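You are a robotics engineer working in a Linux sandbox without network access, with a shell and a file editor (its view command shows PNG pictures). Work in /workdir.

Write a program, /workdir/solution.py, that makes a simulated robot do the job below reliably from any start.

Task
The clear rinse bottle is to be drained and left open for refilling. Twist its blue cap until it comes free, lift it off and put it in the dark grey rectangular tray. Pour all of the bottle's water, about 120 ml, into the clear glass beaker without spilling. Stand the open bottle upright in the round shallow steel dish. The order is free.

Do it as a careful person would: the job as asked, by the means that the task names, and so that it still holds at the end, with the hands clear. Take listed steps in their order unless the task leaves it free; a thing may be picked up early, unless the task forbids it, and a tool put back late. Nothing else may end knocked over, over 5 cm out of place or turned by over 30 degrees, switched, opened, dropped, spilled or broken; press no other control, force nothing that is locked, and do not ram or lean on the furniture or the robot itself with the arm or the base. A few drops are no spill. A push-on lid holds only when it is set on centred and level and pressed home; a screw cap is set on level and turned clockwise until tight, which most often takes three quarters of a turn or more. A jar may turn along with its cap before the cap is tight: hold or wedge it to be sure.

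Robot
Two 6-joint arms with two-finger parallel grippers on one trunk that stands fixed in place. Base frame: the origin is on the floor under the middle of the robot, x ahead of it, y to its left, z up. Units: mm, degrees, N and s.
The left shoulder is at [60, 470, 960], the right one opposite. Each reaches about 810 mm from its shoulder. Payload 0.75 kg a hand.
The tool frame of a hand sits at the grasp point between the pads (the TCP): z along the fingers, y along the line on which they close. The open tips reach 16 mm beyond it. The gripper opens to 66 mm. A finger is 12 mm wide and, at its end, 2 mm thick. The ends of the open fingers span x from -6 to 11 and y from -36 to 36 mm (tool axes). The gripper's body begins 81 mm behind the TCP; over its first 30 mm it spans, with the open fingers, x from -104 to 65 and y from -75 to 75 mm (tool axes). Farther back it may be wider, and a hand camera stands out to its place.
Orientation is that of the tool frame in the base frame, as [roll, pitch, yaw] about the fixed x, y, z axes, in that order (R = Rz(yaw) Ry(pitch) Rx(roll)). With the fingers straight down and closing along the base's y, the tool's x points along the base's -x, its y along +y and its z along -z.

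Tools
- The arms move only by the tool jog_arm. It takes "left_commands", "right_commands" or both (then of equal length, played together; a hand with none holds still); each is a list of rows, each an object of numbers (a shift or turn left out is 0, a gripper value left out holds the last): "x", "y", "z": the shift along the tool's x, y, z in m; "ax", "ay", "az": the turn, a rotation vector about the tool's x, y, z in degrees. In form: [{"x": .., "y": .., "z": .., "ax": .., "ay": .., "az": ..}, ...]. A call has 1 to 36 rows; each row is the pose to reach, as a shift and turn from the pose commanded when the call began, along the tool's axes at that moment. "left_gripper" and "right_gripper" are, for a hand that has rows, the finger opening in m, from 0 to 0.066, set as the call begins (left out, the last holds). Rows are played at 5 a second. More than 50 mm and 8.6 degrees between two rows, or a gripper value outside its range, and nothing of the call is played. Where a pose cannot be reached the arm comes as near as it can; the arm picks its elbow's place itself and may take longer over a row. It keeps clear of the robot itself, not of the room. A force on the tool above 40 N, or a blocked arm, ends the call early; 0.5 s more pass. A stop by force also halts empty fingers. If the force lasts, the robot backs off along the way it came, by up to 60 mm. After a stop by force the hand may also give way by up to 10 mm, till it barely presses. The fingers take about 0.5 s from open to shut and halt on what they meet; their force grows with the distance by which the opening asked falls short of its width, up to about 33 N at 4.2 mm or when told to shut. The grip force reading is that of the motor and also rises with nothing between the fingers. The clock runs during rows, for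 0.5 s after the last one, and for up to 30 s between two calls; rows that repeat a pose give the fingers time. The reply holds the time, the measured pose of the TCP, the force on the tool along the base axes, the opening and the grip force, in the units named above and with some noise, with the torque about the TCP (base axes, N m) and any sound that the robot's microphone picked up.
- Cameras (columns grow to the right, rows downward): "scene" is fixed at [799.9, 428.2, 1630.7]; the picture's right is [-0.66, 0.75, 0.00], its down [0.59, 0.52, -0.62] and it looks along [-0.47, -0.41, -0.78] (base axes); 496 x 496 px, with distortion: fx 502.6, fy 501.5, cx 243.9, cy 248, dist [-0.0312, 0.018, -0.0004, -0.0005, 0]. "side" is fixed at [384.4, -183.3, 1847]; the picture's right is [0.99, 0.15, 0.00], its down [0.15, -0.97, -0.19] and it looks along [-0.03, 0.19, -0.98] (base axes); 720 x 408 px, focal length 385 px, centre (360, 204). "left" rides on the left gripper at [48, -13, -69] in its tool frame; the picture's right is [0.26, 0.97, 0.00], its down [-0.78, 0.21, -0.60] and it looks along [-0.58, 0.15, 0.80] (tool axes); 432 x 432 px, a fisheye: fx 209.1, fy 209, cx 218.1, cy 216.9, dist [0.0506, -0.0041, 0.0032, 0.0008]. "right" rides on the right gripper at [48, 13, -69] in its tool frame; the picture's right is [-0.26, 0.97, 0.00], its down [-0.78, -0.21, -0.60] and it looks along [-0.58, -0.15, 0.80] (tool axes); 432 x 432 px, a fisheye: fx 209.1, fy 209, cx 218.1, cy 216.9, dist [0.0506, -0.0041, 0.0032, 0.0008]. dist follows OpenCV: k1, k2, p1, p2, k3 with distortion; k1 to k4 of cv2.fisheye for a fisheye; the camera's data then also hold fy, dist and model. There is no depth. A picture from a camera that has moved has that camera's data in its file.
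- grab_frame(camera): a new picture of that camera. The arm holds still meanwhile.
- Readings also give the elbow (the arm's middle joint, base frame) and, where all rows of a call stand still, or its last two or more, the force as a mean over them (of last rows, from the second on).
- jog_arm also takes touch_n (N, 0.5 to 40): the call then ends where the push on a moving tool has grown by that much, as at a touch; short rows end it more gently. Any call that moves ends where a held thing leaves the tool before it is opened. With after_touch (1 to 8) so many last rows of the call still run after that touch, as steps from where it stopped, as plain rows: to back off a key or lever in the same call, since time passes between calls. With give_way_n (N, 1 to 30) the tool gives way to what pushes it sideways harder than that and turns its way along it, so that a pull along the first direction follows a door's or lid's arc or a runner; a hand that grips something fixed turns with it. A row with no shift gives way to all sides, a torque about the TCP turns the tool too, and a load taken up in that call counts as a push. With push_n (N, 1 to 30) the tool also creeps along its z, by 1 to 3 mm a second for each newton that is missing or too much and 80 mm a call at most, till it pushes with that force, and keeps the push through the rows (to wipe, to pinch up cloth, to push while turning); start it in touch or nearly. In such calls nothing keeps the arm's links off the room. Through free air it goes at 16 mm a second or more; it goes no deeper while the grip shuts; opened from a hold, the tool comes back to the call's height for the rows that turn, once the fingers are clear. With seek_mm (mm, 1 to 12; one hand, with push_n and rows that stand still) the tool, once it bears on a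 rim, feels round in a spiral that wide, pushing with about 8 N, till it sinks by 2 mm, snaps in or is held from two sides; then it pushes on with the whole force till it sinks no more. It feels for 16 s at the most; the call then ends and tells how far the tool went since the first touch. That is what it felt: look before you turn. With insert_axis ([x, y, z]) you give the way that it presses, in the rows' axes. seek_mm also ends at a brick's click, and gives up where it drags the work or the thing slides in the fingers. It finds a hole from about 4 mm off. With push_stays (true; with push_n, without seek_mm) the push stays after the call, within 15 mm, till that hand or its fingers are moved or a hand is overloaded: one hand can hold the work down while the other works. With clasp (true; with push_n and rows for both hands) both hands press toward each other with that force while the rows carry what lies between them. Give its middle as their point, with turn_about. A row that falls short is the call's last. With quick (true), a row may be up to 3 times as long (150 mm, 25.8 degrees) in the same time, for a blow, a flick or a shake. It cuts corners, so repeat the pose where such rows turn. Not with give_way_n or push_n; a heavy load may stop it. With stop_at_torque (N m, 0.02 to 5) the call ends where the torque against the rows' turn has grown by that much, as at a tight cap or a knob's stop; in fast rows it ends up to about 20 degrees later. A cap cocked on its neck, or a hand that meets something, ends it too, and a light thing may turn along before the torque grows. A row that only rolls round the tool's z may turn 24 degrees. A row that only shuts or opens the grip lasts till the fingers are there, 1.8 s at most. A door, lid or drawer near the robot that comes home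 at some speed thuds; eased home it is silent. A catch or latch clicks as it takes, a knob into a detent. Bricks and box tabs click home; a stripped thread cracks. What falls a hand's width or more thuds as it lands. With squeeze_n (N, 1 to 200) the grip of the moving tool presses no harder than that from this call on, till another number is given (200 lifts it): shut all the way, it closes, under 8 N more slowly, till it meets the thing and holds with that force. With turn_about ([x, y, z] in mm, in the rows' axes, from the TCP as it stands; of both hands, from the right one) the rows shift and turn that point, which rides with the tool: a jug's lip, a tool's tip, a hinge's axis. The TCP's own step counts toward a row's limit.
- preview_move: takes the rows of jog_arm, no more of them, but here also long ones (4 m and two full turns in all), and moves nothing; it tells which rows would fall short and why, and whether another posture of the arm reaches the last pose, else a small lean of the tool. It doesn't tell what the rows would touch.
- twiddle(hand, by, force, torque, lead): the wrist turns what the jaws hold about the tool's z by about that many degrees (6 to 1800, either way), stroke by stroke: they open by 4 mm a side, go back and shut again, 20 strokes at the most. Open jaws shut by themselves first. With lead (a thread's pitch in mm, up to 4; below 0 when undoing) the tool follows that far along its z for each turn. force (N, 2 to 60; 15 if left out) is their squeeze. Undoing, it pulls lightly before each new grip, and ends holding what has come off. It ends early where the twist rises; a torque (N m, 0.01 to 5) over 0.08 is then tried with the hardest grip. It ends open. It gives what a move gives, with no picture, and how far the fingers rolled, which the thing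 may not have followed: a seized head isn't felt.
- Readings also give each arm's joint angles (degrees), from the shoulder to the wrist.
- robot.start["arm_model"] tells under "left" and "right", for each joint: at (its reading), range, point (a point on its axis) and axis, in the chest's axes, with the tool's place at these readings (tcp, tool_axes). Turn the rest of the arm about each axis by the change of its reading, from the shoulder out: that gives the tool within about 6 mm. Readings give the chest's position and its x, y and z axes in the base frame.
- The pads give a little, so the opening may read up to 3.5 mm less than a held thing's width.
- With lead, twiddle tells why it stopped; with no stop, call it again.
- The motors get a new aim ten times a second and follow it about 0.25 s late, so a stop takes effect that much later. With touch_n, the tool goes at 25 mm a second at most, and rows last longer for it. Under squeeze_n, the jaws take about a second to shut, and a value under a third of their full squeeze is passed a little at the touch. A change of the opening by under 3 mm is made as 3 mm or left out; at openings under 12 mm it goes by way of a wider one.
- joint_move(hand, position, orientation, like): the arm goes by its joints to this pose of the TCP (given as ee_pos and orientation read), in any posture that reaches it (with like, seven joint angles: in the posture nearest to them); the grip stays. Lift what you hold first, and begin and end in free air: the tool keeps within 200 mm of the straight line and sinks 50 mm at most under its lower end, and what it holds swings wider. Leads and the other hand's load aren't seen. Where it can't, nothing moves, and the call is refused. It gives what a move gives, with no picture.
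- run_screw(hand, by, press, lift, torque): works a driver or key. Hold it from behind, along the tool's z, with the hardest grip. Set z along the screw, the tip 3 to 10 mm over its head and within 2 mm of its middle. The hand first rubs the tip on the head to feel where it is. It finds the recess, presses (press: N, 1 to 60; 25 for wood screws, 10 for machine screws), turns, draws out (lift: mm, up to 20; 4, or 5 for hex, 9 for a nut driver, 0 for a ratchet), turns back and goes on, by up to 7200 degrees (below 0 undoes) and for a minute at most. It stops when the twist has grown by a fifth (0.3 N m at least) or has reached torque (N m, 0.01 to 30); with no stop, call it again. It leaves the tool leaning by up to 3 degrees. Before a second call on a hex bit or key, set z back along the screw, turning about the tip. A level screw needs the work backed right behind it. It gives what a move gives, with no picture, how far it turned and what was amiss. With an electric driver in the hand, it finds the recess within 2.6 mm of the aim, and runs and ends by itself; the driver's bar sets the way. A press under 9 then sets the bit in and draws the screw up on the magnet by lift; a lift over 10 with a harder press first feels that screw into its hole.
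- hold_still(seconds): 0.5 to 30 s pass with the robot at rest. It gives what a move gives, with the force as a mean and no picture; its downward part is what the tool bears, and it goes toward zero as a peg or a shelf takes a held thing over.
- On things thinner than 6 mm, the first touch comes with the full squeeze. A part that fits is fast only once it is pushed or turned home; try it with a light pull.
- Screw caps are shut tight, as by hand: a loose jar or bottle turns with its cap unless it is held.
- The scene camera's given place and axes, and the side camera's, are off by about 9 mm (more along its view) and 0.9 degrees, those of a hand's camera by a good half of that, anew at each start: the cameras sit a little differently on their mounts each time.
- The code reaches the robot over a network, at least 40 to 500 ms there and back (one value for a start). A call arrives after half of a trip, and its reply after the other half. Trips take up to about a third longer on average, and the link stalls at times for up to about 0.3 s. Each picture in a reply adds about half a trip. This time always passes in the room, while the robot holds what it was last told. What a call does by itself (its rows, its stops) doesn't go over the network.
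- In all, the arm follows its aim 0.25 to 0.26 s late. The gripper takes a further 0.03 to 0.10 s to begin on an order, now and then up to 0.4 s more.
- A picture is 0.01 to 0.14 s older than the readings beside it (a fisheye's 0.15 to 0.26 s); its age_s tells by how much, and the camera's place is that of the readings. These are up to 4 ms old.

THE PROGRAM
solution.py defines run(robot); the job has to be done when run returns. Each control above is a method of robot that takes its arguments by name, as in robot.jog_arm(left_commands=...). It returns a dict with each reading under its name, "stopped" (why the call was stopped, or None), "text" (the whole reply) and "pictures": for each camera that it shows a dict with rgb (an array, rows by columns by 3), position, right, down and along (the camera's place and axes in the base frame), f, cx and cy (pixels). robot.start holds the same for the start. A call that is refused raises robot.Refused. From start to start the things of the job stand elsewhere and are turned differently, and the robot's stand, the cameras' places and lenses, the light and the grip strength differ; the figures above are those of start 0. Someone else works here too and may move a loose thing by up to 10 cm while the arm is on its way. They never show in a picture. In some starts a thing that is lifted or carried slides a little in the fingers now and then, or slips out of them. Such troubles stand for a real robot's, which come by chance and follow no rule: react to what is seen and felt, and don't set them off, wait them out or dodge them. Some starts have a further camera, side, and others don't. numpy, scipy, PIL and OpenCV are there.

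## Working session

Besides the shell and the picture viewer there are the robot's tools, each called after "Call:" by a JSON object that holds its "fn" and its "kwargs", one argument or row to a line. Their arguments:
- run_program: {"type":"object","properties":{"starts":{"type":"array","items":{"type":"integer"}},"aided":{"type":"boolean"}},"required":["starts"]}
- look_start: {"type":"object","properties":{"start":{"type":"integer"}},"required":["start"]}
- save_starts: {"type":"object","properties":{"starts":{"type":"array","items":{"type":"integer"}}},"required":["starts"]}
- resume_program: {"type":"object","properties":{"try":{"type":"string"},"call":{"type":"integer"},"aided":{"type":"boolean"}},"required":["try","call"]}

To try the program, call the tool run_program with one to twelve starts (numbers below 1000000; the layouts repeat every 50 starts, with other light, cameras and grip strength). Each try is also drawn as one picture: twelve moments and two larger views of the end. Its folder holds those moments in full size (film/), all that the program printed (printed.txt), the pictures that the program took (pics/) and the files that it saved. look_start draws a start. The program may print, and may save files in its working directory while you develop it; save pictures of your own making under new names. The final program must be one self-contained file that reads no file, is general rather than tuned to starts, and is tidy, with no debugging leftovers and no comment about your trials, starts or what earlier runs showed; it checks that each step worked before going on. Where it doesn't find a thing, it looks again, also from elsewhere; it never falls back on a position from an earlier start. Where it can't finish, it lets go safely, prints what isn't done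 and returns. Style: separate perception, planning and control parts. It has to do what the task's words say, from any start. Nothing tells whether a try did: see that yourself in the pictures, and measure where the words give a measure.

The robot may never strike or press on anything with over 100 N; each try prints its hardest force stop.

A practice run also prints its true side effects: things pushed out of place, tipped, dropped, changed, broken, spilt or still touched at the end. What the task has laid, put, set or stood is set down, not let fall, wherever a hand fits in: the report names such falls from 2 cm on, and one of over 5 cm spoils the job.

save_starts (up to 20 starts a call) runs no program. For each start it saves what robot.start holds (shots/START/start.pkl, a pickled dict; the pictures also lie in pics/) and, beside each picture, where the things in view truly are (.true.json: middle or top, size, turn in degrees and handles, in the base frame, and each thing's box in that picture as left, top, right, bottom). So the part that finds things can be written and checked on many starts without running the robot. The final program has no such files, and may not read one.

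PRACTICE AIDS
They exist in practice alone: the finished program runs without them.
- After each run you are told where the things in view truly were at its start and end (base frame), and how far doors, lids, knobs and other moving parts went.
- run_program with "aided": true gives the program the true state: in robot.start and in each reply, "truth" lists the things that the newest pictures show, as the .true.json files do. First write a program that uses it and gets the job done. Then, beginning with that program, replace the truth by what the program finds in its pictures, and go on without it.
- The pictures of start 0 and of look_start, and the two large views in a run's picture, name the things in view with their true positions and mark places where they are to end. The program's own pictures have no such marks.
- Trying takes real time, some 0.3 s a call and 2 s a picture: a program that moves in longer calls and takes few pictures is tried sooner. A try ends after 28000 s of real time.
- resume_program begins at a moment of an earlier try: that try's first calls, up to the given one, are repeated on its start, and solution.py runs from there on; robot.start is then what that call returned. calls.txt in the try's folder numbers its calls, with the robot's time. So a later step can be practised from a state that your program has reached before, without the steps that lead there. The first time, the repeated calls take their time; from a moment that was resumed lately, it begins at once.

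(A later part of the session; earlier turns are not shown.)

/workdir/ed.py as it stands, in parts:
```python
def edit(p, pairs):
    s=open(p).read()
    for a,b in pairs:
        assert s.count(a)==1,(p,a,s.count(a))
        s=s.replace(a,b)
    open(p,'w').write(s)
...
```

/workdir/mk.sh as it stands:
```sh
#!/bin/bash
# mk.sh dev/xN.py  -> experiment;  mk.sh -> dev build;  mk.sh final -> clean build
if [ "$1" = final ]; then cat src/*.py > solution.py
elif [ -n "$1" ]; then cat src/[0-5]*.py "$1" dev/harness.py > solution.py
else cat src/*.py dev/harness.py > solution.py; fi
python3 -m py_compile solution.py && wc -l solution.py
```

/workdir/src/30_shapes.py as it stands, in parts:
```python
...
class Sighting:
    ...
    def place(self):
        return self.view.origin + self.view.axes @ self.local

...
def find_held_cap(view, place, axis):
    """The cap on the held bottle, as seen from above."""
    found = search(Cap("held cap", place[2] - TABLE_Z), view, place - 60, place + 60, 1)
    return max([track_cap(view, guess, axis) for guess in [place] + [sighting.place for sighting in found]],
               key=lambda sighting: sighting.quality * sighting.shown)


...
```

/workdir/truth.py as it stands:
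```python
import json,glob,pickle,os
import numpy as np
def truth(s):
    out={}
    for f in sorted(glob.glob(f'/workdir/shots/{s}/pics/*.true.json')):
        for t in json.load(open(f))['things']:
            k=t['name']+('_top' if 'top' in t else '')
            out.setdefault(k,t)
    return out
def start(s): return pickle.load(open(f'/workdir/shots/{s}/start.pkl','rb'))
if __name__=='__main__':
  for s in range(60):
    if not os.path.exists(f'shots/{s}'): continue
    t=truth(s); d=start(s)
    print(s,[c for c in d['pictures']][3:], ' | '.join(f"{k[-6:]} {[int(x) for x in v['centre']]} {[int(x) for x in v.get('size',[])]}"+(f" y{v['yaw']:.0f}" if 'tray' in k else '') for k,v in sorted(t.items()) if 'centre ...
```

```bash
cd /workdir && cat src/50_arm* src/55_scout*
```

```text
# --------------------------------------------------------------------------- control: the arms

class Trouble(Exception):
    """A step could not be done."""


class ForceStop(Trouble):
    """The robot ended a move at its force limit."""


class Link:
    """The robot and its newest readings."""

    def __init__(self, robot):
        self.robot = robot
        self.readings = dict(robot.start)

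    def call(self, name, **arguments):
        try:
            reply = getattr(self.robot, name)(**arguments)
        except self.robot.Refused as refusal:
            raise Trouble(f"{name} was refused: {refusal}") from refusal
        self.readings.update(reply)
        return reply


class Arm:
    """Moves one arm by true poses, allowing for its joint offsets and for the friction in its soft joints."""
    # Reading less aim (degrees) after a joint has turned up (first row) or down: at no load, and per N m.
    LAG = np.array([[-0.2, -0.4, 0, -0.15, -0.2, -0.2, -0.25], [0.2, 0.85, 0, 0.35, 0.2, 0.3, 0.25]])
    LAG_PER_OWN = np.array([[0, 0.075, 0, 0.0, 0, 0.1, 0], [0, 0.21, 0, 0.12, 0, 0.3, 0]])
    LAG_PER_HELD = np.array([[0, 0.45, 0, 0.5, 1.5, 1.0, 3.0], [0, 0.7, 0, 0.65, 1.5, 1.2, 3.0]])
    LEARNING = np.array([0.4, 0.6, 0, 0.4, 0.1, 0.3, 0.1])
    OPEN = 66.0

    def __init__(self, link, name):
        self.link, self.name = link, name
        start = link.robot.start
        self.model = ArmModel(start["arm_model"][name], np.array(start["chest position"], float))
        self.eye = Eye(self.model)
        self.learnt = np.zeros((2, 7))
        self.load = 0.0
        self.held_cap = None  # its middle, in the tool's axes
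        self.free_bend = 60.0  # with its elbow bent more than this, the arm can fold in one go
        self.aim = self.reading
        self.mount_score = 0.0

    @property
    def reading(self):
        return np.array(self.link.readings[self.name + "_joint angles"], float)

    @property
    def width(self):
        return self.link.readings[self.name + "_width"]

    @property
    def joints(self):
        return self.reading + self.eye.errors[:7]

    @property
    def pose(self):
        return self.model.forward(self.joints)

    @property
    def bend(self):
        return self.joints[3] - self.model.crank

    def lag(self, q):
        own, held = self.model.torques(q)
        return self.LAG + self.LAG_PER_OWN * own + self.LAG_PER_HELD * held * self.load + self.learnt

    def heading_to(self, point):
        return bearing(point - self.model.shoulder)

    def solve(self, p, R, near=None, least_bend=8.0):
        """True joint angles for a pose, or None. Without `near`, a level hand gets its wrist bent up, any other down."""
        low, high = self.model.range.T + self.eye.errors[:7]
        found = [q for q in self.model.inverse(p, R)
                 if np.all((q > low + 3) & (q < high - 3) | (low == high)) and q[3] - self.model.crank > least_bend]
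        if near is None:
            return min(found, default=None, key=lambda q: q[5] if R[2, 2] > -0.4 else abs(q[4]))
        return min(found, default=None, key=lambda q: np.abs(q - near).sum())

    def posture(self, p, R, near=None):
        q = self.solve(p, R, near)
        if q is None:
            raise Trouble(f"the {self.name} arm cannot reach {np.round(p)}")
        return q

    def row(self, start, aim):
        """Shift (m) and turn (degrees) from one joint aim to another, in the first one's tool axes."""
        (p0, R0), (p, R) = self.model.forward(start), self.model.forward(aim)
        return np.r_[(p - p0) @ R0 / 1000, to_rotvec(R0.T @ R)]

    def aim_at(self, q):
        """Go to a true posture by the joints; returns why the robot stopped, if it did."""
        aim = q - self.eye.errors[:7] - self.lag(q).mean(0)
        place, axes = self.model.forward(aim)
        stopped = self.link.call("joint_move", hand=self.name, position=place.tolist(), like=aim.tolist(),
                                 orientation=Rotation.from_matrix(axes).as_euler("xyz", degrees=True).tolist())["stopped"]
        self.aim = self.reading if stopped else aim
        return stopped

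    def halt(self, why):
        """After a stop the robot's aim is unknown: set it anew where the arm stands, and report."""
        self.aim = self.reading
        self.aim_at(self.joints)
        raise (ForceStop if "force" in why else Trouble)(f"the {self.name} arm was {why.split(';')[0]}")

    def send(self, aims, grip=None):
        """Play these joint aims, a row each."""
        steps = []
        for start, aim in zip([self.aim] + aims, aims):
            row = self.row(start, aim)
            count = int(max(np.linalg.norm(row[:3]) / 0.046, np.linalg.norm(row[3:]) / 8.2)) + 1
            steps += list(np.linspace(start, aim, count + 1)[1:])
        for part in np.array_split(steps, (len(steps) + 35) // 36):
            rows = [dict(zip(("x", "y", "z", "ax", "ay", "az"), self.row(self.aim, aim).tolist())) for aim in part]
            arguments = {self.name + "_commands": rows}
            if grip is not None:
                arguments[self.name + "_gripper"] = grip / 1000
            stopped = self.link.call("jog_arm", **arguments)["stopped"]
            if stopped:
                self.halt(stopped)
            self.aim = part[-1]

    def thread(self, postures, step, spin):
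        """Even, eased steps along a chain of postures: at most `step` mm and `spin` degrees each."""
        chain = np.array([self.joints] + list(postures))
        places = np.array([self.model.forward(q)[0] for q in chain])
        turns = np.abs(np.diff(chain, axis=0))
        costs = np.max([np.linalg.norm(np.diff(places, axis=0), axis=1) / step,
                        turns.sum(1) / (1.6 * spin), turns.max(1) / spin], axis=0)
        along = np.r_[0, np.cumsum(costs + 1e-6)]
        t = np.linspace(0, 1, int(1.3 * along[-1]) + 3)[1:]
        t = along[-1] * (t - 0.3 * np.sin(2 * np.pi * t) / (2 * np.pi))
        return np.array([np.interp(t, along, column) for column in chain.T]).T

    def trace(self, postures, step, spin, learn=False):
        """Run through true postures, each joint aimed ahead by its lag.

        The aims end in the middle of the friction's play, where the joints do not creep.
        """
        path, last = self.thread(postures, step, spin) - self.eye.errors[:7], self.reading
        away = np.abs(path - last) > 0.12
        moves, backward = away.any(0), (path[away.argmax(0), range(7)] < last).astype(int)
        aims = []
        for q in path:
            for j in np.flatnonzero(np.abs(q - last) > 0.12):
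                backward[j], last[j] = q[j] < last[j], q[j]
            lag = self.lag(q)
            aims.append(q - np.where(moves, lag[backward, range(7)], lag.mean(0)))
        self.send(aims + aims[-1:] * 2 + [q - lag.mean(0)])
        if learn:
            self.learnt[backward, range(7)] += moves * self.LEARNING * np.clip(self.reading - q, -1.0, 1.0)
            self.learnt = np.clip(self.learnt, -1.2, 1.2)

    def fold(self, goal, stair, step=25.0, spin=6.0):
        """Go to a posture with shoulder and elbow taking turns, the hand's pitch kept meanwhile.

        When both fold the arm at once, their friction reads as a force on the tool that can reach the limit.
        """
        start = self.joints
        count = int(np.abs(goal - start)[[1, 3]].min() / stair) + 1
        for q in np.linspace(start, goal, count + 1)[1:]:
            raised = self.joints + SHOULDER * (q[1] - self.joints[1])
            p, R = self.model.forward(raised)
            kept = self.solve(p + (self.pose[1] - R)[:, 2] * self.model.hand, self.pose[1], self.joints)
            self.trace([raised if kept is None or np.abs(kept - raised).max() > 25 else kept], step, spin)
            self.trace([q], step, spin)

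    def follow(self, postures, step=25.0, spin=6.0, learn=True):
        """Run through true postures; a move that friction has stopped is finished by folding."""
        try:
            self.trace(postures, step, spin, learn)
        except ForceStop:
            change = postures[-1] - self.joints
            if change[1] > -0.5 or abs(change[6] + change[4]) > 45:
                raise
            self.free_bend = min(85.0, max(self.free_bend, self.bend + 15))
            self.fold(postures[-1], 8.0 if step > 15 else 1.5, step, spin)

    def glide(self, p, R=None, step=25.0, spin=6.0, learn=True):
        """Go straight to a pose."""
        p0, R0 = self.pose
        change = np.zeros(3) if R is None else to_rotvec(R @ R0.T)
        count = int(max(np.linalg.norm(p - p0) / 20, np.linalg.norm(change) / 8)) + 1
        postures = [self.joints]
        for share in np.arange(1, count + 1) / count:
            postures.append(self.posture(p0 + (p - p0) * share, from_rotvec(change * share) @ R0, postures[-1]))
        if np.abs(np.diff(postures, axis=0)).max() > 100:
            raise Trouble(f"the {self.name} wrist would have to flip on its way")
        self.follow(postures[1:], step, spin, learn)

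    def settle(self, p, R, step=25.0, spin=6.0, within=1.8):
        """Glide to a pose and take up what is left over."""
        for _ in range(3):
            self.glide(p, R, step, spin)
            if np.linalg.norm(self.pose[0] - p) < within:
                break

    def swing(self, p, R):
        """Go by the joints, in free air and with nothing that could spill."""
        q = self.posture(p, R)
        if self.aim_at(q):
            self.aim_at(self.joints)
            self.free_bend = min(85.0, max(self.free_bend, self.bend + 15))
            self.draw_in()
            if stopped := self.aim_at(q):
                self.halt(stopped)

    def rise(self, z):
        """Go up to a height: straight where the arm can, else by its shoulder."""
        p, R = self.pose
        if p[2] < z - 5 and self.solve(at_height(p, z), R, self.joints) is not None:
            self.glide(at_height(p, z), step=12, learn=False)
        elif p[2] < z - 5:
            lift = np.degrees((z - p[2]) / gap(p, self.model.shoulder))
            self.follow([self.joints - SHOULDER * lift - ELBOW * 0.8], 12, learn=False)

    def lower(self, p, R, start=10.0):
        """Let a held thing down to where it should rest at tool place p, and on till the arm feels it stand."""
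        self.settle(p + UP * start, R, step=10, within=2.5)
        for height in np.r_[np.arange(start - 7, 8, -7), np.arange(2.0, -23, -4)]:
            self.glide(p + UP * height, R, learn=False)
            reached = self.pose[0][2] - p[2]
            if reached - height > 5.0 and reached > 19:
                raise Trouble("something is in the way of the held thing")
            if reached - height > 3.0 and height < 0:
                return
        raise Trouble("nothing was felt under the held thing")

    def draw_in(self):
        """Bring a stretched arm nearer, rising a little."""
        if self.bend < self.free_bend - 2:
            more = self.free_bend + 3 - self.bend
            self.fold(self.joints + more * (ELBOW - 0.62 * SHOULDER - 0.38 * WRIST * np.cos(np.radians(self.joints[4]))), 9.0)

    def park(self):
        """Go to the waiting place over the arm's own side of the bench."""
        self.draw_in()
        self.swing(np.array([400.0, 300 if self.name == "left" else -330, 1100]), tool_axes(0, 90))

    def grip(self, width):
        self.send([self.aim] * 3, grip=width)
        return self.width

    def look(self):
        """A picture from the hand camera, placed by the calibrated arm."""
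        view = View(self.link.call("grab_frame", camera=self.name)["pictures"][self.name])
        if self.mount_score < 0.6 and self.width > self.OPEN - 2:
            readings = self.link.readings
            axes = Rotation.from_euler("xyz", readings[self.name + "_orientation"], degrees=True).as_matrix()
            *mount, score = fit_mount(view, np.array(readings[self.name + "_ee_pos"]), axes, self.width)
            if score > self.mount_score:
                self.eye.mount, self.mount_score = mount, score
        view.eye, view.reading = self.eye, self.reading
        view.origin, view.axes = self.eye.pose(view.reading)
        view.hide_fingers(*self.pose, self.width)
        if self.held_cap is not None:
            self.measure_cap(view)
        return view

    def measure_cap(self, view):
        """See how the held cap sits between the fingers, and leave it out of the view."""
        p, R = self.pose
        cap = track_cap(view, p + R @ self.held_cap, -R[:, 2])
        log("cap in hand", (cap.place - p) @ R, cap.quality, cap.shown, angle_between(cap.axes[:, 2], -R[:, 2]))
        if cap.quality > 0.6:
            self.held_cap = (cap.place - p) @ R
        for z in (-CAP.height / 2, 0, CAP.height / 2):
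            view.hide(p + R @ self.held_cap + arc(CAP.radius + 1, z, step=30) @ cap.axes.T)


# --------------------------------------------------------------------------- control: looking for things

class Scout:
    """Points the hand cameras at the bench and keeps the map up to date."""
    ROUND = np.array([[400, 80], [380, 300], [540, 120], [310, 120], [520, 380], [300, 400], [420, -40], [560, -20]])

    def __init__(self, left, right):
        self.left, self.right = left, right
        self.map = Map([left.eye, right.eye])

    @staticmethod
    def turn_to(arm, target, distance, veer=0.0, steepest=90):
        """Point the camera at a place as steeply as the arm can; tells whether it could."""
        for dip in range(steepest, 39, -10):
            pose = viewpoint(arm, target, distance, dip, veer)
            if arm.solve(*pose, least_bend=52.0) is not None:
                arm.swing(*pose)
                return True
        return False

    def gaze(self, arm, target, distance, shapes, veer=0.0):
        """Look at a place; returns the sightings of these things."""
        return self.map.observe(arm.look(), *shapes) if self.turn_to(arm, target, distance, veer) else {}

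    def find(self, arm, shape, distance, also=(), veer=0.0):
        """Look at a thing from near by; if it is not about where it was, search the arm's side of the bench."""
        if shape in self.map and shape in self.gaze(arm, self.map[shape], distance, (shape, *also), veer):
            return self.map[shape]
        self.map.forget(shape)
        for x, y in self.ROUND * (1, 1 if arm is self.left else -1):
            if self.gaze(arm, np.array([x, y, max(shape.z, BEAKER.z)]), 280, (shape,), veer):
                if shape in self.gaze(arm, self.map[shape], distance, (shape, *also), veer):
                    return self.map[shape]
                self.map.forget(shape)
        raise Trouble(f"the {shape.name} was not found")

    def survey(self):
        """Find all four things. Seeing each from several sides also calibrates the arms."""
        left, right = self.left, self.right
        right.park()
        left.park()
        self.map.observe(left.look(), CAP, DISH)
        self.gaze(left, np.array([400.0, 60.0, CAP.z]), 270, (CAP, BEAKER), veer=20)
        self.map.observe(right.look(), TRAY, BEAKER)
        self.find(left, DISH, 270)
        left.park()
        self.gaze(right, np.array([400.0, -60.0, BEAKER.z]), 300, (CAP, BEAKER, TRAY), veer=-20)
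        self.find(right, BEAKER, 220, (CAP,), veer=30)
        self.find(right, TRAY, 300, (BEAKER,), veer=-30)
        right.park()
```

```bash
cd /workdir && cat src/60_job*
```

```text
# --------------------------------------------------------------------------- control: the job

class Job:
    """Does the next open step, checks it, and after any trouble takes stock and tries again."""
    FULL_KG, EMPTY_KG = 0.2, 0.08
    FIRM_STROKES = 6  # the cap is not tried with a pull before so many strokes
    TRIES = 5

    def __init__(self, robot):
        self.link = Link(robot)
        self.left, self.right = Arm(self.link, "left"), Arm(self.link, "right")
        self.scout = Scout(self.left, self.right)
        self.map = self.scout.map
        self.surveyed = self.poured = self.stood = False
        self.cap = "on the bottle"  # then "in the hand", "loose" or "in the tray"
        self.bottle = CAP           # the look of the bottle's top while it stands
        self.hold = None            # how the left hand holds the bottle, if it does
        self.way_back = []          # postures that take the tipped bottle away from the beaker
        self.bottle_home = self.beaker_home = None

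    def next_step(self):
        if not self.surveyed:
            return self.survey
        if self.cap == "in the hand":
            return self.stow_cap
        if not self.stood:
            if self.hold is None:
                return self.take_bottle
            if self.cap == "on the bottle":
                return self.unscrew
            return self.stand_bottle if self.poured else self.pour
        if self.beaker_home is not None:
            return self.return_beaker
        return self.fetch_cap if self.cap == "loose" else None

    def run(self):
        failures = {}
        while step := self.next_step():
            try:
                step()
            except Trouble as trouble:
                print(f"{step.__name__}: {trouble}")
                failures[step] = failures.get(step, 0) + 1
                self.attempt(self.recover)
                if failures[step] == self.TRIES:
                    return self.give_up()
        print("Done: the cap is in the tray, the water in the beaker and the open bottle in the dish.")

    def attempt(self, action):
        for _ in range(3):
            try:
                return action()
            except Trouble as trouble:
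                print(f"{action.__name__}: {trouble}")

    def recover(self):
        """Take stock of what the hands hold, and bring both out into free air."""
        left, right = self.left, self.right
        self.link.call("hold_still", seconds=1)
        if self.cap == "in the hand" and right.width < 20:
            self.cap, right.held_cap = "loose", None
        if self.hold and left.width < 50:
            self.hold, self.way_back, left.load = None, [], 0.0
        self.tip_back()
        if self.cap != "in the hand":
            right.grip(30 if right.width < 20 else Arm.OPEN)
        right.rise(max(1040, right.pose[0][2] + 60) if right.pose[0][2] < 1080 else 0)
        right.park()
        if self.cap != "in the hand":
            right.grip(Arm.OPEN)
        if self.hold:
            self.carry_aside()
        else:
            left.grip(Arm.OPEN)
            left.rise(1040)
            left.park()

    def give_up(self):
        """Set down what the hands hold, and tell what is not done."""
        if self.cap == "in the hand":
            self.attempt(self.drop_off_cap)
        if self.hold:
            self.attempt(self.put_bottle_back)
        steps = {"put the cap in the tray": self.cap == "in the tray", "pour the water into the beaker": self.poured,
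                 "stand the open bottle in the dish": self.stood, "put the beaker back": self.beaker_home is None}
        print("Not done:", "; ".join(step for step, done in steps.items() if not done))

    def survey(self):
        self.scout.survey()
        self.surveyed = True

    def obstacles(self, *shapes):
        return [(self.map[shape], shape.radius + 3) for shape in shapes if shape in self.map]

    # ---- the bottle

    def take_bottle(self):
        """Come down round the bottle with level fingers, looking at it all the way, and lift it."""
        left, top = self.left, self.bottle
        place = self.scout.find(left, top, 220, (BEAKER,), veer=20)
        heading = best_heading(left, place, self.obstacles(BEAKER, *[DISH] * (top is not MOUTH_IN_DISH)))
        left.swing(*side_pose(place, heading, 90, top.z + 135))
        for back, up in ((90, 80), (45, 50), (-10, 40)):
            left.settle(*side_pose(self.map[top], heading, back, top.z + up))
            seen = self.map.observe(left.look(), top)
            if gap(self.map[top], place) > 25 or (top is CAP and back > 0 and not seen):
                raise Trouble("the bottle is not where it was")
        place = self.map[top]
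        foot = at_height(place, TABLE_Z + DISH_FLOOR * (top is MOUTH_IN_DISH))
        p, R = grasp_pose(foot, heading)
        left.settle(at_height(p, top.z + 5), R, step=12)
        left.glide(p, R, step=6)
        if not 55 < left.grip(0) < 65.5:
            raise Trouble("the bottle is not between the fingers")
        p, R = left.pose
        self.hold = Hold((p, R), foot - R[:, 1] * ((foot - p) @ R[:, 1]) + UP * BOTTLE_HEIGHT, left.width)
        self.bottle_home = self.bottle_home or (foot, heading)
        left.load = self.EMPTY_KG if self.poured else self.FULL_KG
        self.map.forget(top)
        left.glide(p + UP * (CARRY_Z - foot[2]), step=12)
        self.check_hold()

    def check_hold(self):
        if self.left.width < 50:
            raise Trouble("the bottle has slipped out of the hand")
        self.hold.feel(self.left.width)

    def refit_hold(self, sighting, below_mouth):
        """Take in the right camera's sighting of a point on the held bottle's axis."""
        left = self.left
        expected, _ = self.hold.placed(left.pose, below_mouth)
        self.map.tie(sighting, left.eye, left.reading, expected, 3.5 + self.hold.slid)
        log("  refit", sighting.shape.name, "q%.2f" % sighting.quality, "left over", (sighting.place - self.hold.placed(left.pose, below_mouth)[0]) @ left.pose[1], "slid", self.hold.slid)
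        self.hold.refit(left.pose, sighting.place + below_mouth * self.hold.placed(left.pose)[1])

    def carry_aside(self):
        """Hold the bottle upright, out of the other hand's way."""
        left = self.left
        left.rise(left.pose[0][2] + CARRY_Z - self.hold.lowest(left.pose))
        left.draw_in()
        p = left.pose[0]
        left.follow([left.posture(*self.hold.upright(at_height(p, WAIT_PLACE[2]), left.heading_to(p)))])
        left.glide(*self.hold.upright(WAIT_PLACE, left.heading_to(WAIT_PLACE)))

    def set_bottle_down(self, foot, heading):
        left = self.left
        left.glide(*self.hold.upright(at_height(foot, CARRY_Z), heading))
        left.lower(*self.hold.upright(foot, heading), start=40)
        left.grip(Arm.OPEN)
        self.hold, left.load = None, 0.0
        left.glide(left.pose[0] + UP * 80, step=8)
        left.rise(1040)

    def put_bottle_back(self):
        self.set_bottle_down(*self.bottle_home)

    def stand_bottle(self):
        left = self.left
        dish = self.map[DISH]
        heading = best_heading(left, dish, self.obstacles(BEAKER))
        left.glide(*self.hold.upright(at_height(dish, CARRY_Z), heading))
        self.link.call("grab_frame", camera="scene")
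        self.check_hold()
        self.set_bottle_down(at_height(dish + 4 * level(heading), TABLE_Z + DISH_FLOOR), heading)
        self.bottle = MOUTH_IN_DISH
        seen = self.scout.gaze(left, at_height(dish, DISH.z + 40), 270, (MOUTH_IN_DISH, DISH))
        if MOUTH_IN_DISH not in seen or gap(self.map[MOUTH_IN_DISH], self.map[DISH]) > 35:
            self.bottle = MOUTH
            raise Trouble("the bottle is not seen standing in the dish")
        self.stood = True

    # ---- the cap

    def unscrew(self):
        """Hold the bottle out to the right hand, which twists the cap stroke by stroke till it lifts freely."""
        left, right = self.left, self.right
        left.settle(*self.hold.upright(TWIST_PLACE, left.heading_to(TWIST_PLACE)), step=20, within=4)
        self.check_hold()

        def over_cap(height):
            return twisting_pose(left, *self.hold.placed(left.pose, CAP_BELOW_MOUTH), height)

        p, R = over_cap(80)
        right.swing(p - 30 * level(right.heading_to(p)), R)
        for _ in range(2):
            seen = find_held_cap(right.look(), *self.hold.placed(left.pose, CAP_BELOW_MOUTH))
            if seen.quality < 0.7:
                raise Trouble("the cap is not seen on the held bottle")
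            self.refit_hold(seen, CAP_BELOW_MOUTH)
            right.settle(*over_cap(45))
        right.settle(*over_cap(9), step=8)
        for stroke in range(16):
            p, R = over_cap(9 + min(5.0, 0.8 * stroke))
            right.glide(p, R @ turn(UP, 35), spin=7.5)
            if not 35 < right.grip(0) < 52:
                raise Trouble("the cap is not between the fingers")
            right.follow([right.joints - HAND_ROLL * 70 * right.model.sign[6]], 25, 7.5, learn=False)
            if stroke >= self.FIRM_STROKES and self.cap_lifts():
                self.cap, self.bottle, right.held_cap = "in the hand", MOUTH, np.array([2.0, 0.0, 11.0])
                right.glide(right.pose[0] + UP * 35, step=10)
                return right.glide(right.pose[0] - 80 * level(right.heading_to(right.pose[0]) + 20))
            right.grip(58)
        raise Trouble("the cap does not come free")

    def cap_lifts(self):
        """Pull the cap up a little: it is free if it follows and the bottle does not."""
        left, right = self.left, self.right
        before = right.pose[0], left.pose[0]
        right.glide(before[0] + UP * 12, step=3, learn=False)
        parted = (right.pose[0] - before[0] - left.pose[0] + before[1])[2]
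        log("cap_lifts", right.pose[0] - before[0], left.pose[0] - before[1], right.width)
        if parted > 5.5 and right.width > 35:
            return True
        right.glide(before[0], step=3, learn=False)
        return False

    def set_cap_down(self, spot, R):
        """Set the held cap down on a spot, let go, and see that it stays behind."""
        right = self.right
        right.lower(spot + UP * CAP.height / 2 - R @ right.held_cap, R)
        p, R = right.pose
        rest = p + R @ right.held_cap
        self.cap, right.held_cap = "loose", None
        for twist in (25, -25, 25):
            right.grip(Arm.OPEN)
            right.glide(p + UP * 16, step=5, learn=False)
            cap = track_cap(right.look(), rest)
            log("cap let go", cap.place - rest, cap.quality)
            if cap.place[2] - rest[2] < 8:
                break
            right.glide(p - UP * 3, R, step=5, learn=False)
            right.glide(p - UP * 3, R @ turn(UP, twist), learn=False)
        self.map.expect(LOOSE_CAP, rest)
        right.rise(960)

    def stow_cap(self):
        right = self.right
        if TRAY not in self.map:
            self.scout.find(right, TRAY, 300)
        if self.hold and gap(self.left.pose[0], self.map[TRAY]) < 190:
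            self.carry_aside()
        for z in (980, 885, 885):
            tray = self.map[TRAY]
            R = overhead_axes(right, at_height(tray, 890))
            if R is None:
                raise Trouble("the tray is out of reach")
            right.glide(at_height(tray, z), R)
            if not self.map.observe(right.look(), TRAY):
                self.map.forget(TRAY)
                raise Trouble("the tray is not where it was")
            if z < 900 and gap(tray, self.map[TRAY]) < 15:
                break
        if right.width < 20:
            raise Trouble("the cap has slipped out of the hand")
        self.set_cap_down(at_height(self.map[TRAY], TABLE_Z + TRAY_FLOOR), R)
        seen = self.scout.gaze(right, self.map[TRAY], 260, (TRAY, LOOSE_CAP))
        if LOOSE_CAP not in seen or not lies_in_tray(self.map[LOOSE_CAP], self.map[TRAY], self.map.axes[TRAY]):
            raise Trouble("the cap is not seen in the tray")
        self.cap = "in the tray"
        right.park()

    def fetch_cap(self):
        """Pick up a cap that has been dropped. One that fell into the tray is lifted and set down properly, too."""
        right = self.right
        self.left.park()
        cap = self.scout.find(right, LOOSE_CAP, 220)
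        R = overhead_axes(right, cap)
        if R is None:
            raise Trouble("the cap is out of reach")
        right.glide(cap + UP * 100, R)
        self.map.observe(right.look(), LOOSE_CAP)
        right.settle(self.map[LOOSE_CAP] + UP * 50, R)
        self.map.observe(right.look(), LOOSE_CAP)
        right.glide(self.map[LOOSE_CAP] - R @ [2, 0, 9], R, step=6)
        if not 20 < right.grip(0) < 52:
            raise Trouble("the cap is not between the fingers")
        self.cap, right.held_cap = "in the hand", np.array([2.0, 0.0, 9.0])
        self.map.forget(LOOSE_CAP)
        right.rise(960)

    def drop_off_cap(self):
        """Lay the cap down beside the place where the bottle stood, or else where the tray was."""
        raise Trouble("not written")

    # ---- the water

    def move_beaker(self, target):
        """Pinch the beaker's wall and carry it to a place, just clear of the bench."""
        right = self.right
        beaker = self.scout.find(right, BEAKER, 220)
        R = overhead_axes(right, beaker, target)
        if R is None:
            raise Trouble("the beaker is out of reach")
        pinch = R[:, 1] * BEAKER.radius * np.sign(R[1, 1]) * -1 - UP * 5
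        right.glide(beaker + pinch + UP * 85, R)
        self.map.observe(right.look(), BEAKER)
        if gap(self.map[BEAKER], beaker) > 15:
            raise Trouble("the beaker is not where it was")
        beaker = self.map[BEAKER]
        right.grip(32)
        right.settle(beaker + pinch + UP * 35, R)
        right.glide(beaker + pinch, R, step=6)
        right.grip(0)
        right.load = self.FULL_KG
        right.glide(beaker + pinch + UP * 14, R, step=4)
        right.glide(target + pinch + UP * 14, R, step=8)
        right.lower(target + pinch, R)
        right.grip(32)
        right.load = 0.0
        right.rise(BEAKER.z + 85)
        right.grip(Arm.OPEN)
        self.map.expect(BEAKER, target)
        if gap(self.scout.find(right, BEAKER, 220), target) > 20:
            raise Trouble("the beaker did not come along")

    def return_beaker(self):
        if gap(self.map[BEAKER], self.beaker_home) > BEAKER_LEEWAY:
            self.left.park()
            self.move_beaker(self.beaker_home)
        self.beaker_home = None
        self.right.park()

    def aim_pour(self):
        """Plan the pour from one picture of the beaker's rim and the bottle's mouth."""
        self.check_hold()
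        before, view = self.map[BEAKER], self.right.look()
        rim = self.map.observe(view, BEAKER).get(BEAKER)
        if rim is None:
            self.map.forget(BEAKER)
        if rim is None or gap(before, self.map[BEAKER]) > 15:
            raise Trouble("the beaker is not where it was")
        mouth = find_mouth(view, *self.hold.placed(self.left.pose))
        if mouth.quality > 0.7:
            self.refit_hold(mouth, 0.0)
        log("  rim", rim.place - self.map[BEAKER], "mouth q%.2f" % mouth.quality)
        ray = unit(rim.place - view.origin)
        return pouring_postures(self.left, self.hold, rim.place + 0.5 * ray * ((self.map[BEAKER] - rim.place) @ ray))

    def pour(self):
        """Tip the bottle slowly about its lip, low over the beaker, till no more water comes."""
        left, right = self.left, self.right
        if BEAKER not in self.map:
            self.scout.find(right, BEAKER, 220)
        beaker = self.map[BEAKER]
        if gap(beaker, left.model.shoulder) > POUR_REACH + 6 * (self.beaker_home is not None):
            self.beaker_home = beaker if self.beaker_home is None else self.beaker_home
            self.carry_aside()
            self.move_beaker(pouring_place(left, beaker))
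            return right.park()
        high, _ = pouring_postures(left, self.hold, beaker)
        self.way_back = [high]
        left.follow([high], 20, 4)
        self.scout.turn_to(right, beaker, 270, steepest=55)
        for first, last in ((0, 3), (2, 4)):
            _, postures = self.aim_pour()
            self.way_back = [high] + postures[:last]
            left.follow(postures[first:last], 10, 3)
        _, postures = self.aim_pour()
        self.way_back = [high] + postures
        left.follow(postures[3:5], 6, 2)
        left.follow(postures[5:9], 6, 1.0)
        right.look()
        left.follow(postures[9:], 6, 1.2)
        for _ in range(4):
            self.link.call("hold_still", seconds=3)
            mouth, axis = self.hold.placed(left.pose)
            if not stream_shows(right.look(), mouth - LIP_RADIUS * unit(UP - axis * axis[2]), unit(np.cross(UP, axis))):
                break
        self.check_hold()
        if angle_between(axis, UP) < ROLLS[-1] - 10:
            raise Trouble("the bottle was not tipped far enough")
        self.poured, left.load = True, self.EMPTY_KG
        self.tip_back()
        right.park()
        self.carry_aside()

    def tip_back(self):
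        """Roll the bottle back from over the beaker and lift it clear."""
        left = self.left
        if len(self.way_back) > 1:
            high, *postures = self.way_back
            reached = int(np.argmin([np.abs(q - left.joints).sum() for q in postures]))
            left.follow(postures[reached::-1][:max(1, reached - 3)], 20, 5)
            left.follow([left.joints + SHOULDER * (high[1] - left.joints[1]) - ELBOW * 0.8], 15, learn=False)
            left.follow([np.r_[left.joints[:4], high[4:]]], 20, 5)
        self.way_back = []


def run(robot):
    Job(robot).run()
```

```bash
cd /workdir && cat mock.py dev/harness.py lg.sh ed.py
```

```text
"""Kinematic dry run: reach, visibility and logic on all layouts.  mock.py [-v] [-m thing] starts"""
import sys,glob,pickle,builtins,traceback
from truth import truth,start as start_of
for f in sorted(glob.glob('src/*.py')): exec(compile(open(f).read(),f,'exec'))
np.set_printoptions(precision=0,suppress=True,linewidth=200)
args=sys.argv[1:]; V='-v' in args; args=[a for a in args if a!='-v']; MOVE=None
if '-m' in args: i=args.index('-m'); MOVE=args[i+1]; del args[i:i+2]
import os; FIRST_TEST=6; TRACE=os.environ.get('TRACE')
def log(*a):
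    if V: builtins.print(*a)
OUT=[]
def print(*a): OUT.append(' '.join(map(str,a)))
class W: pass
class Robot:
    class Refused(Exception): pass
    def __init__(s,n): s.start=start_of(n)
    def hold_still(s,**k): return {}
    def grab_frame(s,camera): return {'pictures':{camera:s.start['pictures'][camera]}}
def setq(arm,q):
    arm.link.readings[arm.name+'_joint angles']=list(q-arm.eye.errors[:7]); p,R=arm.pose
    for n,(a,loc,ax) in list(W.held.items()):
        if a is arm: W.pos[n]=p+R@loc; W.axis[n]=R@ax
    if W.capped: W.pos['cap']=W.pos['mouth']-6.5*W.axis['mouth']
    pts=p+HAND_CORNERS@R.T
    if 'mouth' in W.held and W.held['mouth'][0] is arm and W.job.hold: pts=np.vstack([pts,p+W.job.hold.surface()@R.T])
    b=W.pos['beaker']
    if W.step not in ('move_beaker',): note('beaker',np.hypot(np.maximum(np.hypot(*(pts-b)[:,:2].T)-35,0),np.maximum(pts[:,2]-b[2],0)).min())
    hp=p+HAND_CORNERS@R.T
    note('table',hp[:,2].min()-780); note('plat',np.maximum(pts[:,0]-200,pts[:,2]-833).min())
    other=W.job.left if arm is W.job.right else W.job.right; p2,R2=other.pose
    if W.step!='unscrew':
        o=np.vstack([p2+HAND_CORNERS@R2.T]+([p2+W.job.hold.surface()@R2.T] if other is W.job.left and W.job.hold else []))
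        if W.step!='stow_cap' or arm.pose[0][1]<-230: note('hands',np.linalg.norm(pts[:,None]-o[None],axis=2).min())
    if 'mouth' not in W.held and W.step not in('take_bottle','stand_bottle'):
        m=W.pos['mouth']; note('bottle',np.hypot(np.maximum(np.hypot(*(hp-m)[:,:2].T)-35,0),np.maximum(hp[:,2]-m[2]-6,0)).min())
    if not W.poured and not W.capped and 'mouth' in W.held and angle_between(W.axis['mouth'],UP)>62 and gap(W.pos['mouth'],b)>30: note('SPILL',0)
    own,held=arm.model.torques(arm.joints); note('weak',100*(11.45-own[1]-0.77*arm.load*held[1]))
    if angle_between(W.axis['mouth'],UP)>120: W.poured=True
def note(k,v):
    if v<W.clear.get(k,(1e9,))[0]: W.clear[k]=(round(float(v)),W.step,W.line)
def follow(s,postures,step=25,spin=6,learn=True):
    W.line=s.name[0]+':'+'>'.join(f.name for f in traceback.extract_stack() if f.filename.startswith('src/') )[8:]+str([f.lineno for f in traceback.extract_stack() if '60_' in f.filename][-1]); q0=s.joints; path=s.thread(postures,20,6); W.calls+=1
    for a,b in zip([q0]+list(path),path):
        if b[1]-a[1]<-0.15 and b[3]-a[3]>0.15: note('retract',a[3]-s.model.crank)
        setq(s,b)
        if V and W.step==TRACE: builtins.print('   ',s.name,b,s.pose[0],round(angle_between(W.axis['mouth'],UP)))
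    s.aim=s.reading
Arm.trace=follow
def aim_at(s,q): follow(s,[q])
Arm.aim_at=aim_at
def lower(s,p,R,start=10): s.glide(p+UP*start,R); s.glide(p,R)
Arm.lower=lower
def grip(s,w):
    p,R=s.pose; got=w
    if w>0:
        for n in [n for n,h in W.held.items() if h[0] is s]: del W.held[n]
    else:
        for n,c,width,r in (('mouth',W.pos['mouth']-54*W.axis['mouth'],62,30),('cap',W.pos['cap'],45,18),('beaker',W.pos['beaker'],2,42)):
            if np.linalg.norm(c-p)<r:
                got=width
                if n=='cap' and W.capped:
                    W.strokes+=1
                    if W.strokes<7: break
                    W.capped=False
                W.held[n]=(s,(W.pos[n]-p)@R,W.axis[n]@R); break
    s.link.readings[s.name+'_width']=got; return got
Arm.grip=grip
VC={}
def look(s):
    import copy
    if s.name not in VC: VC[s.name]=View(s.link.robot.start['pictures'][s.name])
    v=copy.copy(VC[s.name]); v.valid=v.valid.copy(); r=s.link.robot.start; W.pics+=1
    R=Rotation.from_euler('xyz',r[s.name+'_orientation'],degrees=True).as_matrix()
    s.eye.mount=(R.T@(v.origin-r[s.name+'_ee_pos']),R.T@v.axes)
    v.eye,v.reading=s.eye,s.reading; v.origin,v.axes=s.eye.pose(v.reading); v.hide_fingers(*s.pose,s.width); return v
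Arm.look=look
KEY={Cap:'cap',Beaker:'beaker',Mouth:'mouth',Dish:'dish',Tray:'tray'}
class Sighting:
    def __init__(s,shape,view,place,axes,reaches=None,lean=None):
        n=KEY[type(shape)]; s.shape,s.view,s.place=shape,view,W.pos[n].copy(); s.axes=turn(UP,W.yaw) if n=='tray' else swing_onto(UP,W.axis[n])
        pts=np.vstack([c for c,_,_ in shape.edges(view,(view.origin-s.place)@s.axes)])
        s.shown=view.sees(s.place+pts@s.axes.T).mean(); s.local=(s.place-view.origin)@view.axes; s.spread=np.eye(3); s.quality=0.95 if np.linalg.norm(place-s.place)<25 and s.shown>0.3 else 0.2
def find_mouth(view,place,axis): return Sighting(MOUTH,view,place,None)
def search(shape,view,low,high,count=3):
    n=KEY[type(shape)]; c=W.pos[n]
    if n=='mouth' and W.capped: return []
    return [Sighting(shape,view,c,None)] if np.all(c[:2]>low) and np.all(c[:2]<high) and abs(c[2]-shape.z)<20 else []
def adj(s):
    s.spread=np.eye(26+3*len(s.places))*0.01
    if s.records: r=s.records[-1]; s.places[r[2]]=s.linearise(r[:2]+(None,)+r[3:])[0]
Map.adjust=adj
def stream_shows(*a): return False
for _n in ("survey","take_bottle","unscrew","stow_cap","pour","stand_bottle","recover","move_beaker","return_beaker","fetch_cap","give_up"):
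    def wrap_(name):
        f=getattr(Job,name)
        def g(s,*a,**k):
            old=W.step; W.step=name; W.job=s; W.steps.append(name); log('STEP',name)
            trig={'take_bottle':'mouth','stow_cap':'tray','pour':'beaker','stand_bottle':'dish'}.get(name)
            if MOVE and trig==MOVE and not W.moved:
                W.moved=True
                for _ in range(100):
                    c=W.pos[MOVE]+level(rng.uniform(0,360))*rng.uniform(60,100); rad={'mouth':40,'tray':100,'beaker':40,'dish':80}
                    if c[0]>min(W.pos[MOVE][0],300) and all(gap(c,W.pos[o])>rad[o]+rad[MOVE]+10 for o in rad if o!=MOVE and o not in W.held): W.pos[MOVE]=c; break
                if W.capped: W.pos['cap']=W.pos['mouth']-6.5*UP
            try: return f(s,*a,**k)
            finally:
                if name=='move_beaker': W.step=old
        g.__name__=name; setattr(Job,name,g)
    wrap_(_n)
LIM={'weak':0,'beaker':9,'table':8,'plat':12,'hands':35,'bottle':25,'retract':44,'SPILL':1}
for n in map(int,args or range(50)):
    T={**truth(n+50 if n<10 else n),**truth(n)}; rng=np.random.default_rng(n)
    def c(name,alt,z,d):
        t=T.get(name) or T.get(alt); return at_height((t.get('centre') or t['top']) if t else d,z)
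    W.pos=dict(mouth=c('lab bottle','',916,None),cap=c('lab bottle','',909.5,None),beaker=c('lab beaker','',875,None),dish=c('steel parts dish','nut dish_top',822,(400,300)),tray=c('cap tray','cap tray_top',804,(390,-330)))
    W.yaw=T.get('cap tray',{'yaw':0})['yaw']; W.axis={k:UP for k in W.pos}; W.held={}; W.capped=True; W.poured=W.moved=False; W.strokes=W.calls=W.pics=0; W.clear={}; W.step=''; W.steps=[]; OUT.clear(); VC.clear()
    b0=W.pos['beaker'].copy()
    try: run(Robot(n))
    except Exception: OUT.append(traceback.format_exc()[-400:])
    tight={k:v for k,v in W.clear.items() if v[0]<LIM[k]}
    ok=gap(W.pos['cap'],W.pos['tray'])<20 and gap(W.pos['mouth'],W.pos['dish'])<20 and W.poured and gap(W.pos['beaker'],b0)<45+100*(MOVE=='beaker')
    notes=[o[:110] for o in OUT if not o.startswith('Done')]
    if not ok or tight or notes or V: builtins.print(n,'ok' if ok else 'FAIL',W.calls,W.pics,tight,notes[:3],len(notes),W.pos[MOVE] if MOVE else '')


# ---- DEV HARNESS
import pickle, builtins, traceback
np.set_printoptions(precision=1, suppress=True, linewidth=220)
LOG = open("log.txt", "w")
def log(*a): builtins.print(*a, file=LOG, flush=True)
def print(*a): log("PRINT", COUNT[0], *a); builtins.print(" ".join(map(str, a))[:90])
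TRUTH, SHOTS, MOVES, CALLS, COUNT, JOB, LAST = {}, [], [], [], [0], [], {}
TN = {'held cap': 'cap', 'capped bottle': 'cap', 'bottle in the dish': 'lab bottle', 'loose cap': 'cap', 'open bottle': 'lab bottle', 'beaker': 'lab beaker', 'dish': 'steel parts dish', 'tray': 'cap tray'}
def _note(r):
    for t in r.get("truth", []) or []:
        if "centre" in t and (t["name"] in TN.values()): TRUTH[t["name"]] = t
def _watch():
    if not JOB: return
    job = JOB[0]
    for n, t in TRUTH.items():
        c, where = np.array(t["centre"], float), "table"
        for arm, name, lo, hi in ((job.left, "lab bottle", 30, 64.5), (job.right, "cap", 35, 52), (job.left, "cap", 30, 64.5)):
            p, R = arm.pose
            if n == name and lo < arm.width < hi and np.linalg.norm(c - p) < 75 and where == "table": c, where = (c - p) @ R, arm.name
        if n == "cap" and where == "left": LAST.pop(n, None); continue
        if n in LAST and LAST[n][0] == where and np.linalg.norm(c - LAST[n][1]) < (2.5 if where == "table" else 4.5): continue
        if n in LAST and (LAST[n][0] == where or n != "cap"): log("  TRUTH", COUNT[0], n, LAST[n][0], LAST[n][1], "->", where, c, "tilt", t["tilt"], "w", job.left.width, job.right.width)
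        LAST[n] = (where, c)
_call = Link.call
def _logged(self, name, **kw):
    try: r = _call(self, name, **kw)
    except Exception as e:
        log("REFUSED", name, e); raise
    COUNT[0] += 1; _note(r); s = ""
    for h in ("left", "right"):
        if (kw.get("hand") == h or h + "_commands" in kw) and h + "_ee_pos" in r:
            s += f" {h[0]} n{len(kw.get(h + '_commands', []))} p{r[h+'_ee_pos']} q{r[h+'_joint angles']} F{r[h+'_contact_force']} w{r[h+'_width']} g{r[h+'_finger_force']}".replace(", ", " ")
    extra = [l for l in r["text"].split("\n") if not l.startswith(("left_", "right_", "chest", "time_s", "left joints", "right joints", "taken", "stops so far"))]
    read = {k: v for k, v in self.readings.items() if k.startswith(("left_", "right_"))}
    if name == "grab_frame":
        SHOTS.append(dict(cam=kw["camera"], pic=r["pictures"][kw["camera"]], n=COUNT[0], read=read, truth=dict(TRUTH), step=STEP[0])); extra = []
    CALLS.append(dict(n=COUNT[0], name=name, read=read, truth=dict(TRUTH), step=STEP[0]))
    log("#", COUNT[0], name, kw.get("camera", ""), r.get("time_s", ""), s, ("NOTE " + str(extra)) if extra else "")
    _watch()
    return r
Link.call = _logged
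_send = Arm.send
def _sent(self, aims, **kw):
    before, aim0 = self.reading, self.aim
    r = _send(self, aims, **kw); MOVES.append(dict(load=self.load, arm=self.name, before=before, aim0=aim0, aims=np.array(aims), after=self.reading, stop=r, w=self.width)); return r
Arm.send = _sent
_follow = Arm.trace
def _followed(self, postures, *a, **kw):
    r = _follow(self, postures, *a, **kw); p, R = self.model.forward(postures[-1]); log("     miss", self.pose[0] - p, to_rotvec(self.pose[1] @ R.T), "at", self.pose[0]); return r
Arm.trace = _followed
_fold = Arm.fold
def _folded(self, goal, stair, *a): log("  FOLD", COUNT[0], self.name, round(self.bend), stair, goal - self.joints); return _fold(self, goal, stair, *a)
Arm.fold = _folded
_look = Arm.look
def _looked(self):
    v = _look(self); SHOTS[-1].update(origin=v.origin, axes=v.axes, errors=self.eye.errors.copy(), mount=self.eye.mount); return v
Arm.look = _looked
_add = Map.add
def _added(self, s):
    sur = self.surprise(s); n = len(self.places); _add(self, s); t = TRUTH.get(TN[s.shape.name])
    log("  seen", COUNT[0], s.shape.name, s.place, f"q{s.quality:.2f} shown{s.shown:.2f} sur {sur[0]:.1f} {sur[1]:.1f}", "NEW" if len(self.places) > n else "", "->", self[s.shape], "err", "" if t is None else self[s.shape][:2] - t["centre"][:2])
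Map.add = _added
STEP = [""]
if "Job" in globals():
    def _wrap(name):
        f = getattr(Job, name)
        def g(self, *a, **kw):
            JOB[:] = [self]; STEP[0] = name; log("STEP", name, COUNT[0], self.link.readings["time_s"]); return f(self, *a, **kw)
        g.__name__ = name; setattr(Job, name, g)
    for _n in ("survey", "take_bottle", "unscrew", "stow_cap", "pour", "stand_bottle", "recover", "move_beaker", "return_beaker", "fetch_cap", "give_up"):
        if hasattr(Job, _n): _wrap(_n)
_run = run
def run(robot):
    _note(robot.start)
    try: _run(robot)
    except Exception: log('CRASH', traceback.format_exc().replace('\n', ' | ')[-500:]); builtins.print(traceback.format_exc()[-160:])
    finally:
        if all(n in TRUTH for n in TN.values()):
            c = {n: np.array(TRUTH[n]["centre"], float) for n in TRUTH}
            log("END", COUNT[0], "cap-tray", c["cap"] - c["cap tray"], "bottle-dish", c["lab bottle"] - c["steel parts dish"], "tilt", TRUTH["lab bottle"]["tilt"])
        pickle.dump(dict(start={k: v for k, v in robot.start.items() if k != "pictures"}, shots=SHOTS, moves=MOVES, calls=CALLS), open("shots.pkl", "wb"))
def _lip():
    job = JOB[0]; h = job.hold
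    if h is None or "lab bottle" not in TRUTH: return
    m, a = h.placed(job.left.pose); tm = np.array(TRUTH["lab bottle"]["centre"]) + 68 * a
    if angle_between(a, UP) < 45: return
    lip = tm - 18 * unit(UP - a * a[2]) - at_height(TRUTH["lab beaker"]["centre"], 875); d = unit(at_height(a, 0))
    log("  LIP", COUNT[0], "tilt", round(angle_between(a, UP)), TRUTH["lab bottle"]["tilt"], "fwd/side/up", np.array([lip @ d, lip @ np.cross(UP, d), lip[2]]), "mouth err", m - tm)
_look2 = Arm.look
def _looked2(self):
    v = _look2(self)
    if STEP[0] == "pour": _lip()
    return v
Arm.look = _looked2
#!/bin/bash
# lg.sh RUN [width]
grep -v "^# \|  miss " runs/$1*/log.txt | sed 's/  */ /g' | cut -c1-${2:-200}; grep NOTE runs/$1*/log.txt | grep -v "NOTE \['stops so far[^,]*'\]" | sed 's/ p\[.*NOTE/ /' | cut -c1-250 | head -${3:-12}
def edit(p, pairs):
    s=open(p).read()
    for a,b in pairs:
        assert s.count(a)==1,(p,a,s.count(a))
        s=s.replace(a,b)
    open(p,'w').write(s)
def between(p,a,b,new):
    s=open(p).read(); i=s.index(a); j=s.index(b,i) if b else len(s)
    open(p,'w').write(s[:i]+new+s[j:])
```

```bash
cd /workdir && python3 - <<'E'
from ed import *
edit('src/30_shapes.py',[("view, place - 60, place + 60, 1)","view, place[:2] - 60, place[:2] + 60, 1)")])
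E
time python3 mock.py 0 8 23 16 2>&1 | cut -c1-600 | head -20
```

```text
real	0m16.521s
user	0m16.543s
sys	0m0.167s
```

```bash
cd /workdir && (python3 mock.py $(seq 0 24) > /tmp/m1.txt 2>&1 & python3 mock.py $(seq 25 49) > /tmp/m2.txt 2>&1; wait); cat /tmp/m1.txt /tmp/m2.txt | cut -c1-400 | head -40; ./mk.sh
```

```text
6 ok 83 26 {'retract': (38, 'move_beaker', 'r:pour>move_beaker>find>gaze>turn_to>swing315')} [] 0 
17 ok 81 26 {'retract': (37, 'move_beaker', 'r:pour>move_beaker>find>gaze>turn_to>swing315')} [] 0 
29 ok 83 26 {'retract': (39, 'move_beaker', 'r:pour>move_beaker>find>gaze>turn_to>swing315')} [] 0 
38 ok 94 29 {'retract': (40, 'move_beaker', 'r:return_beaker>move_beaker>find>gaze>turn_to>swing315')} [] 0 
1609 solution.py
```

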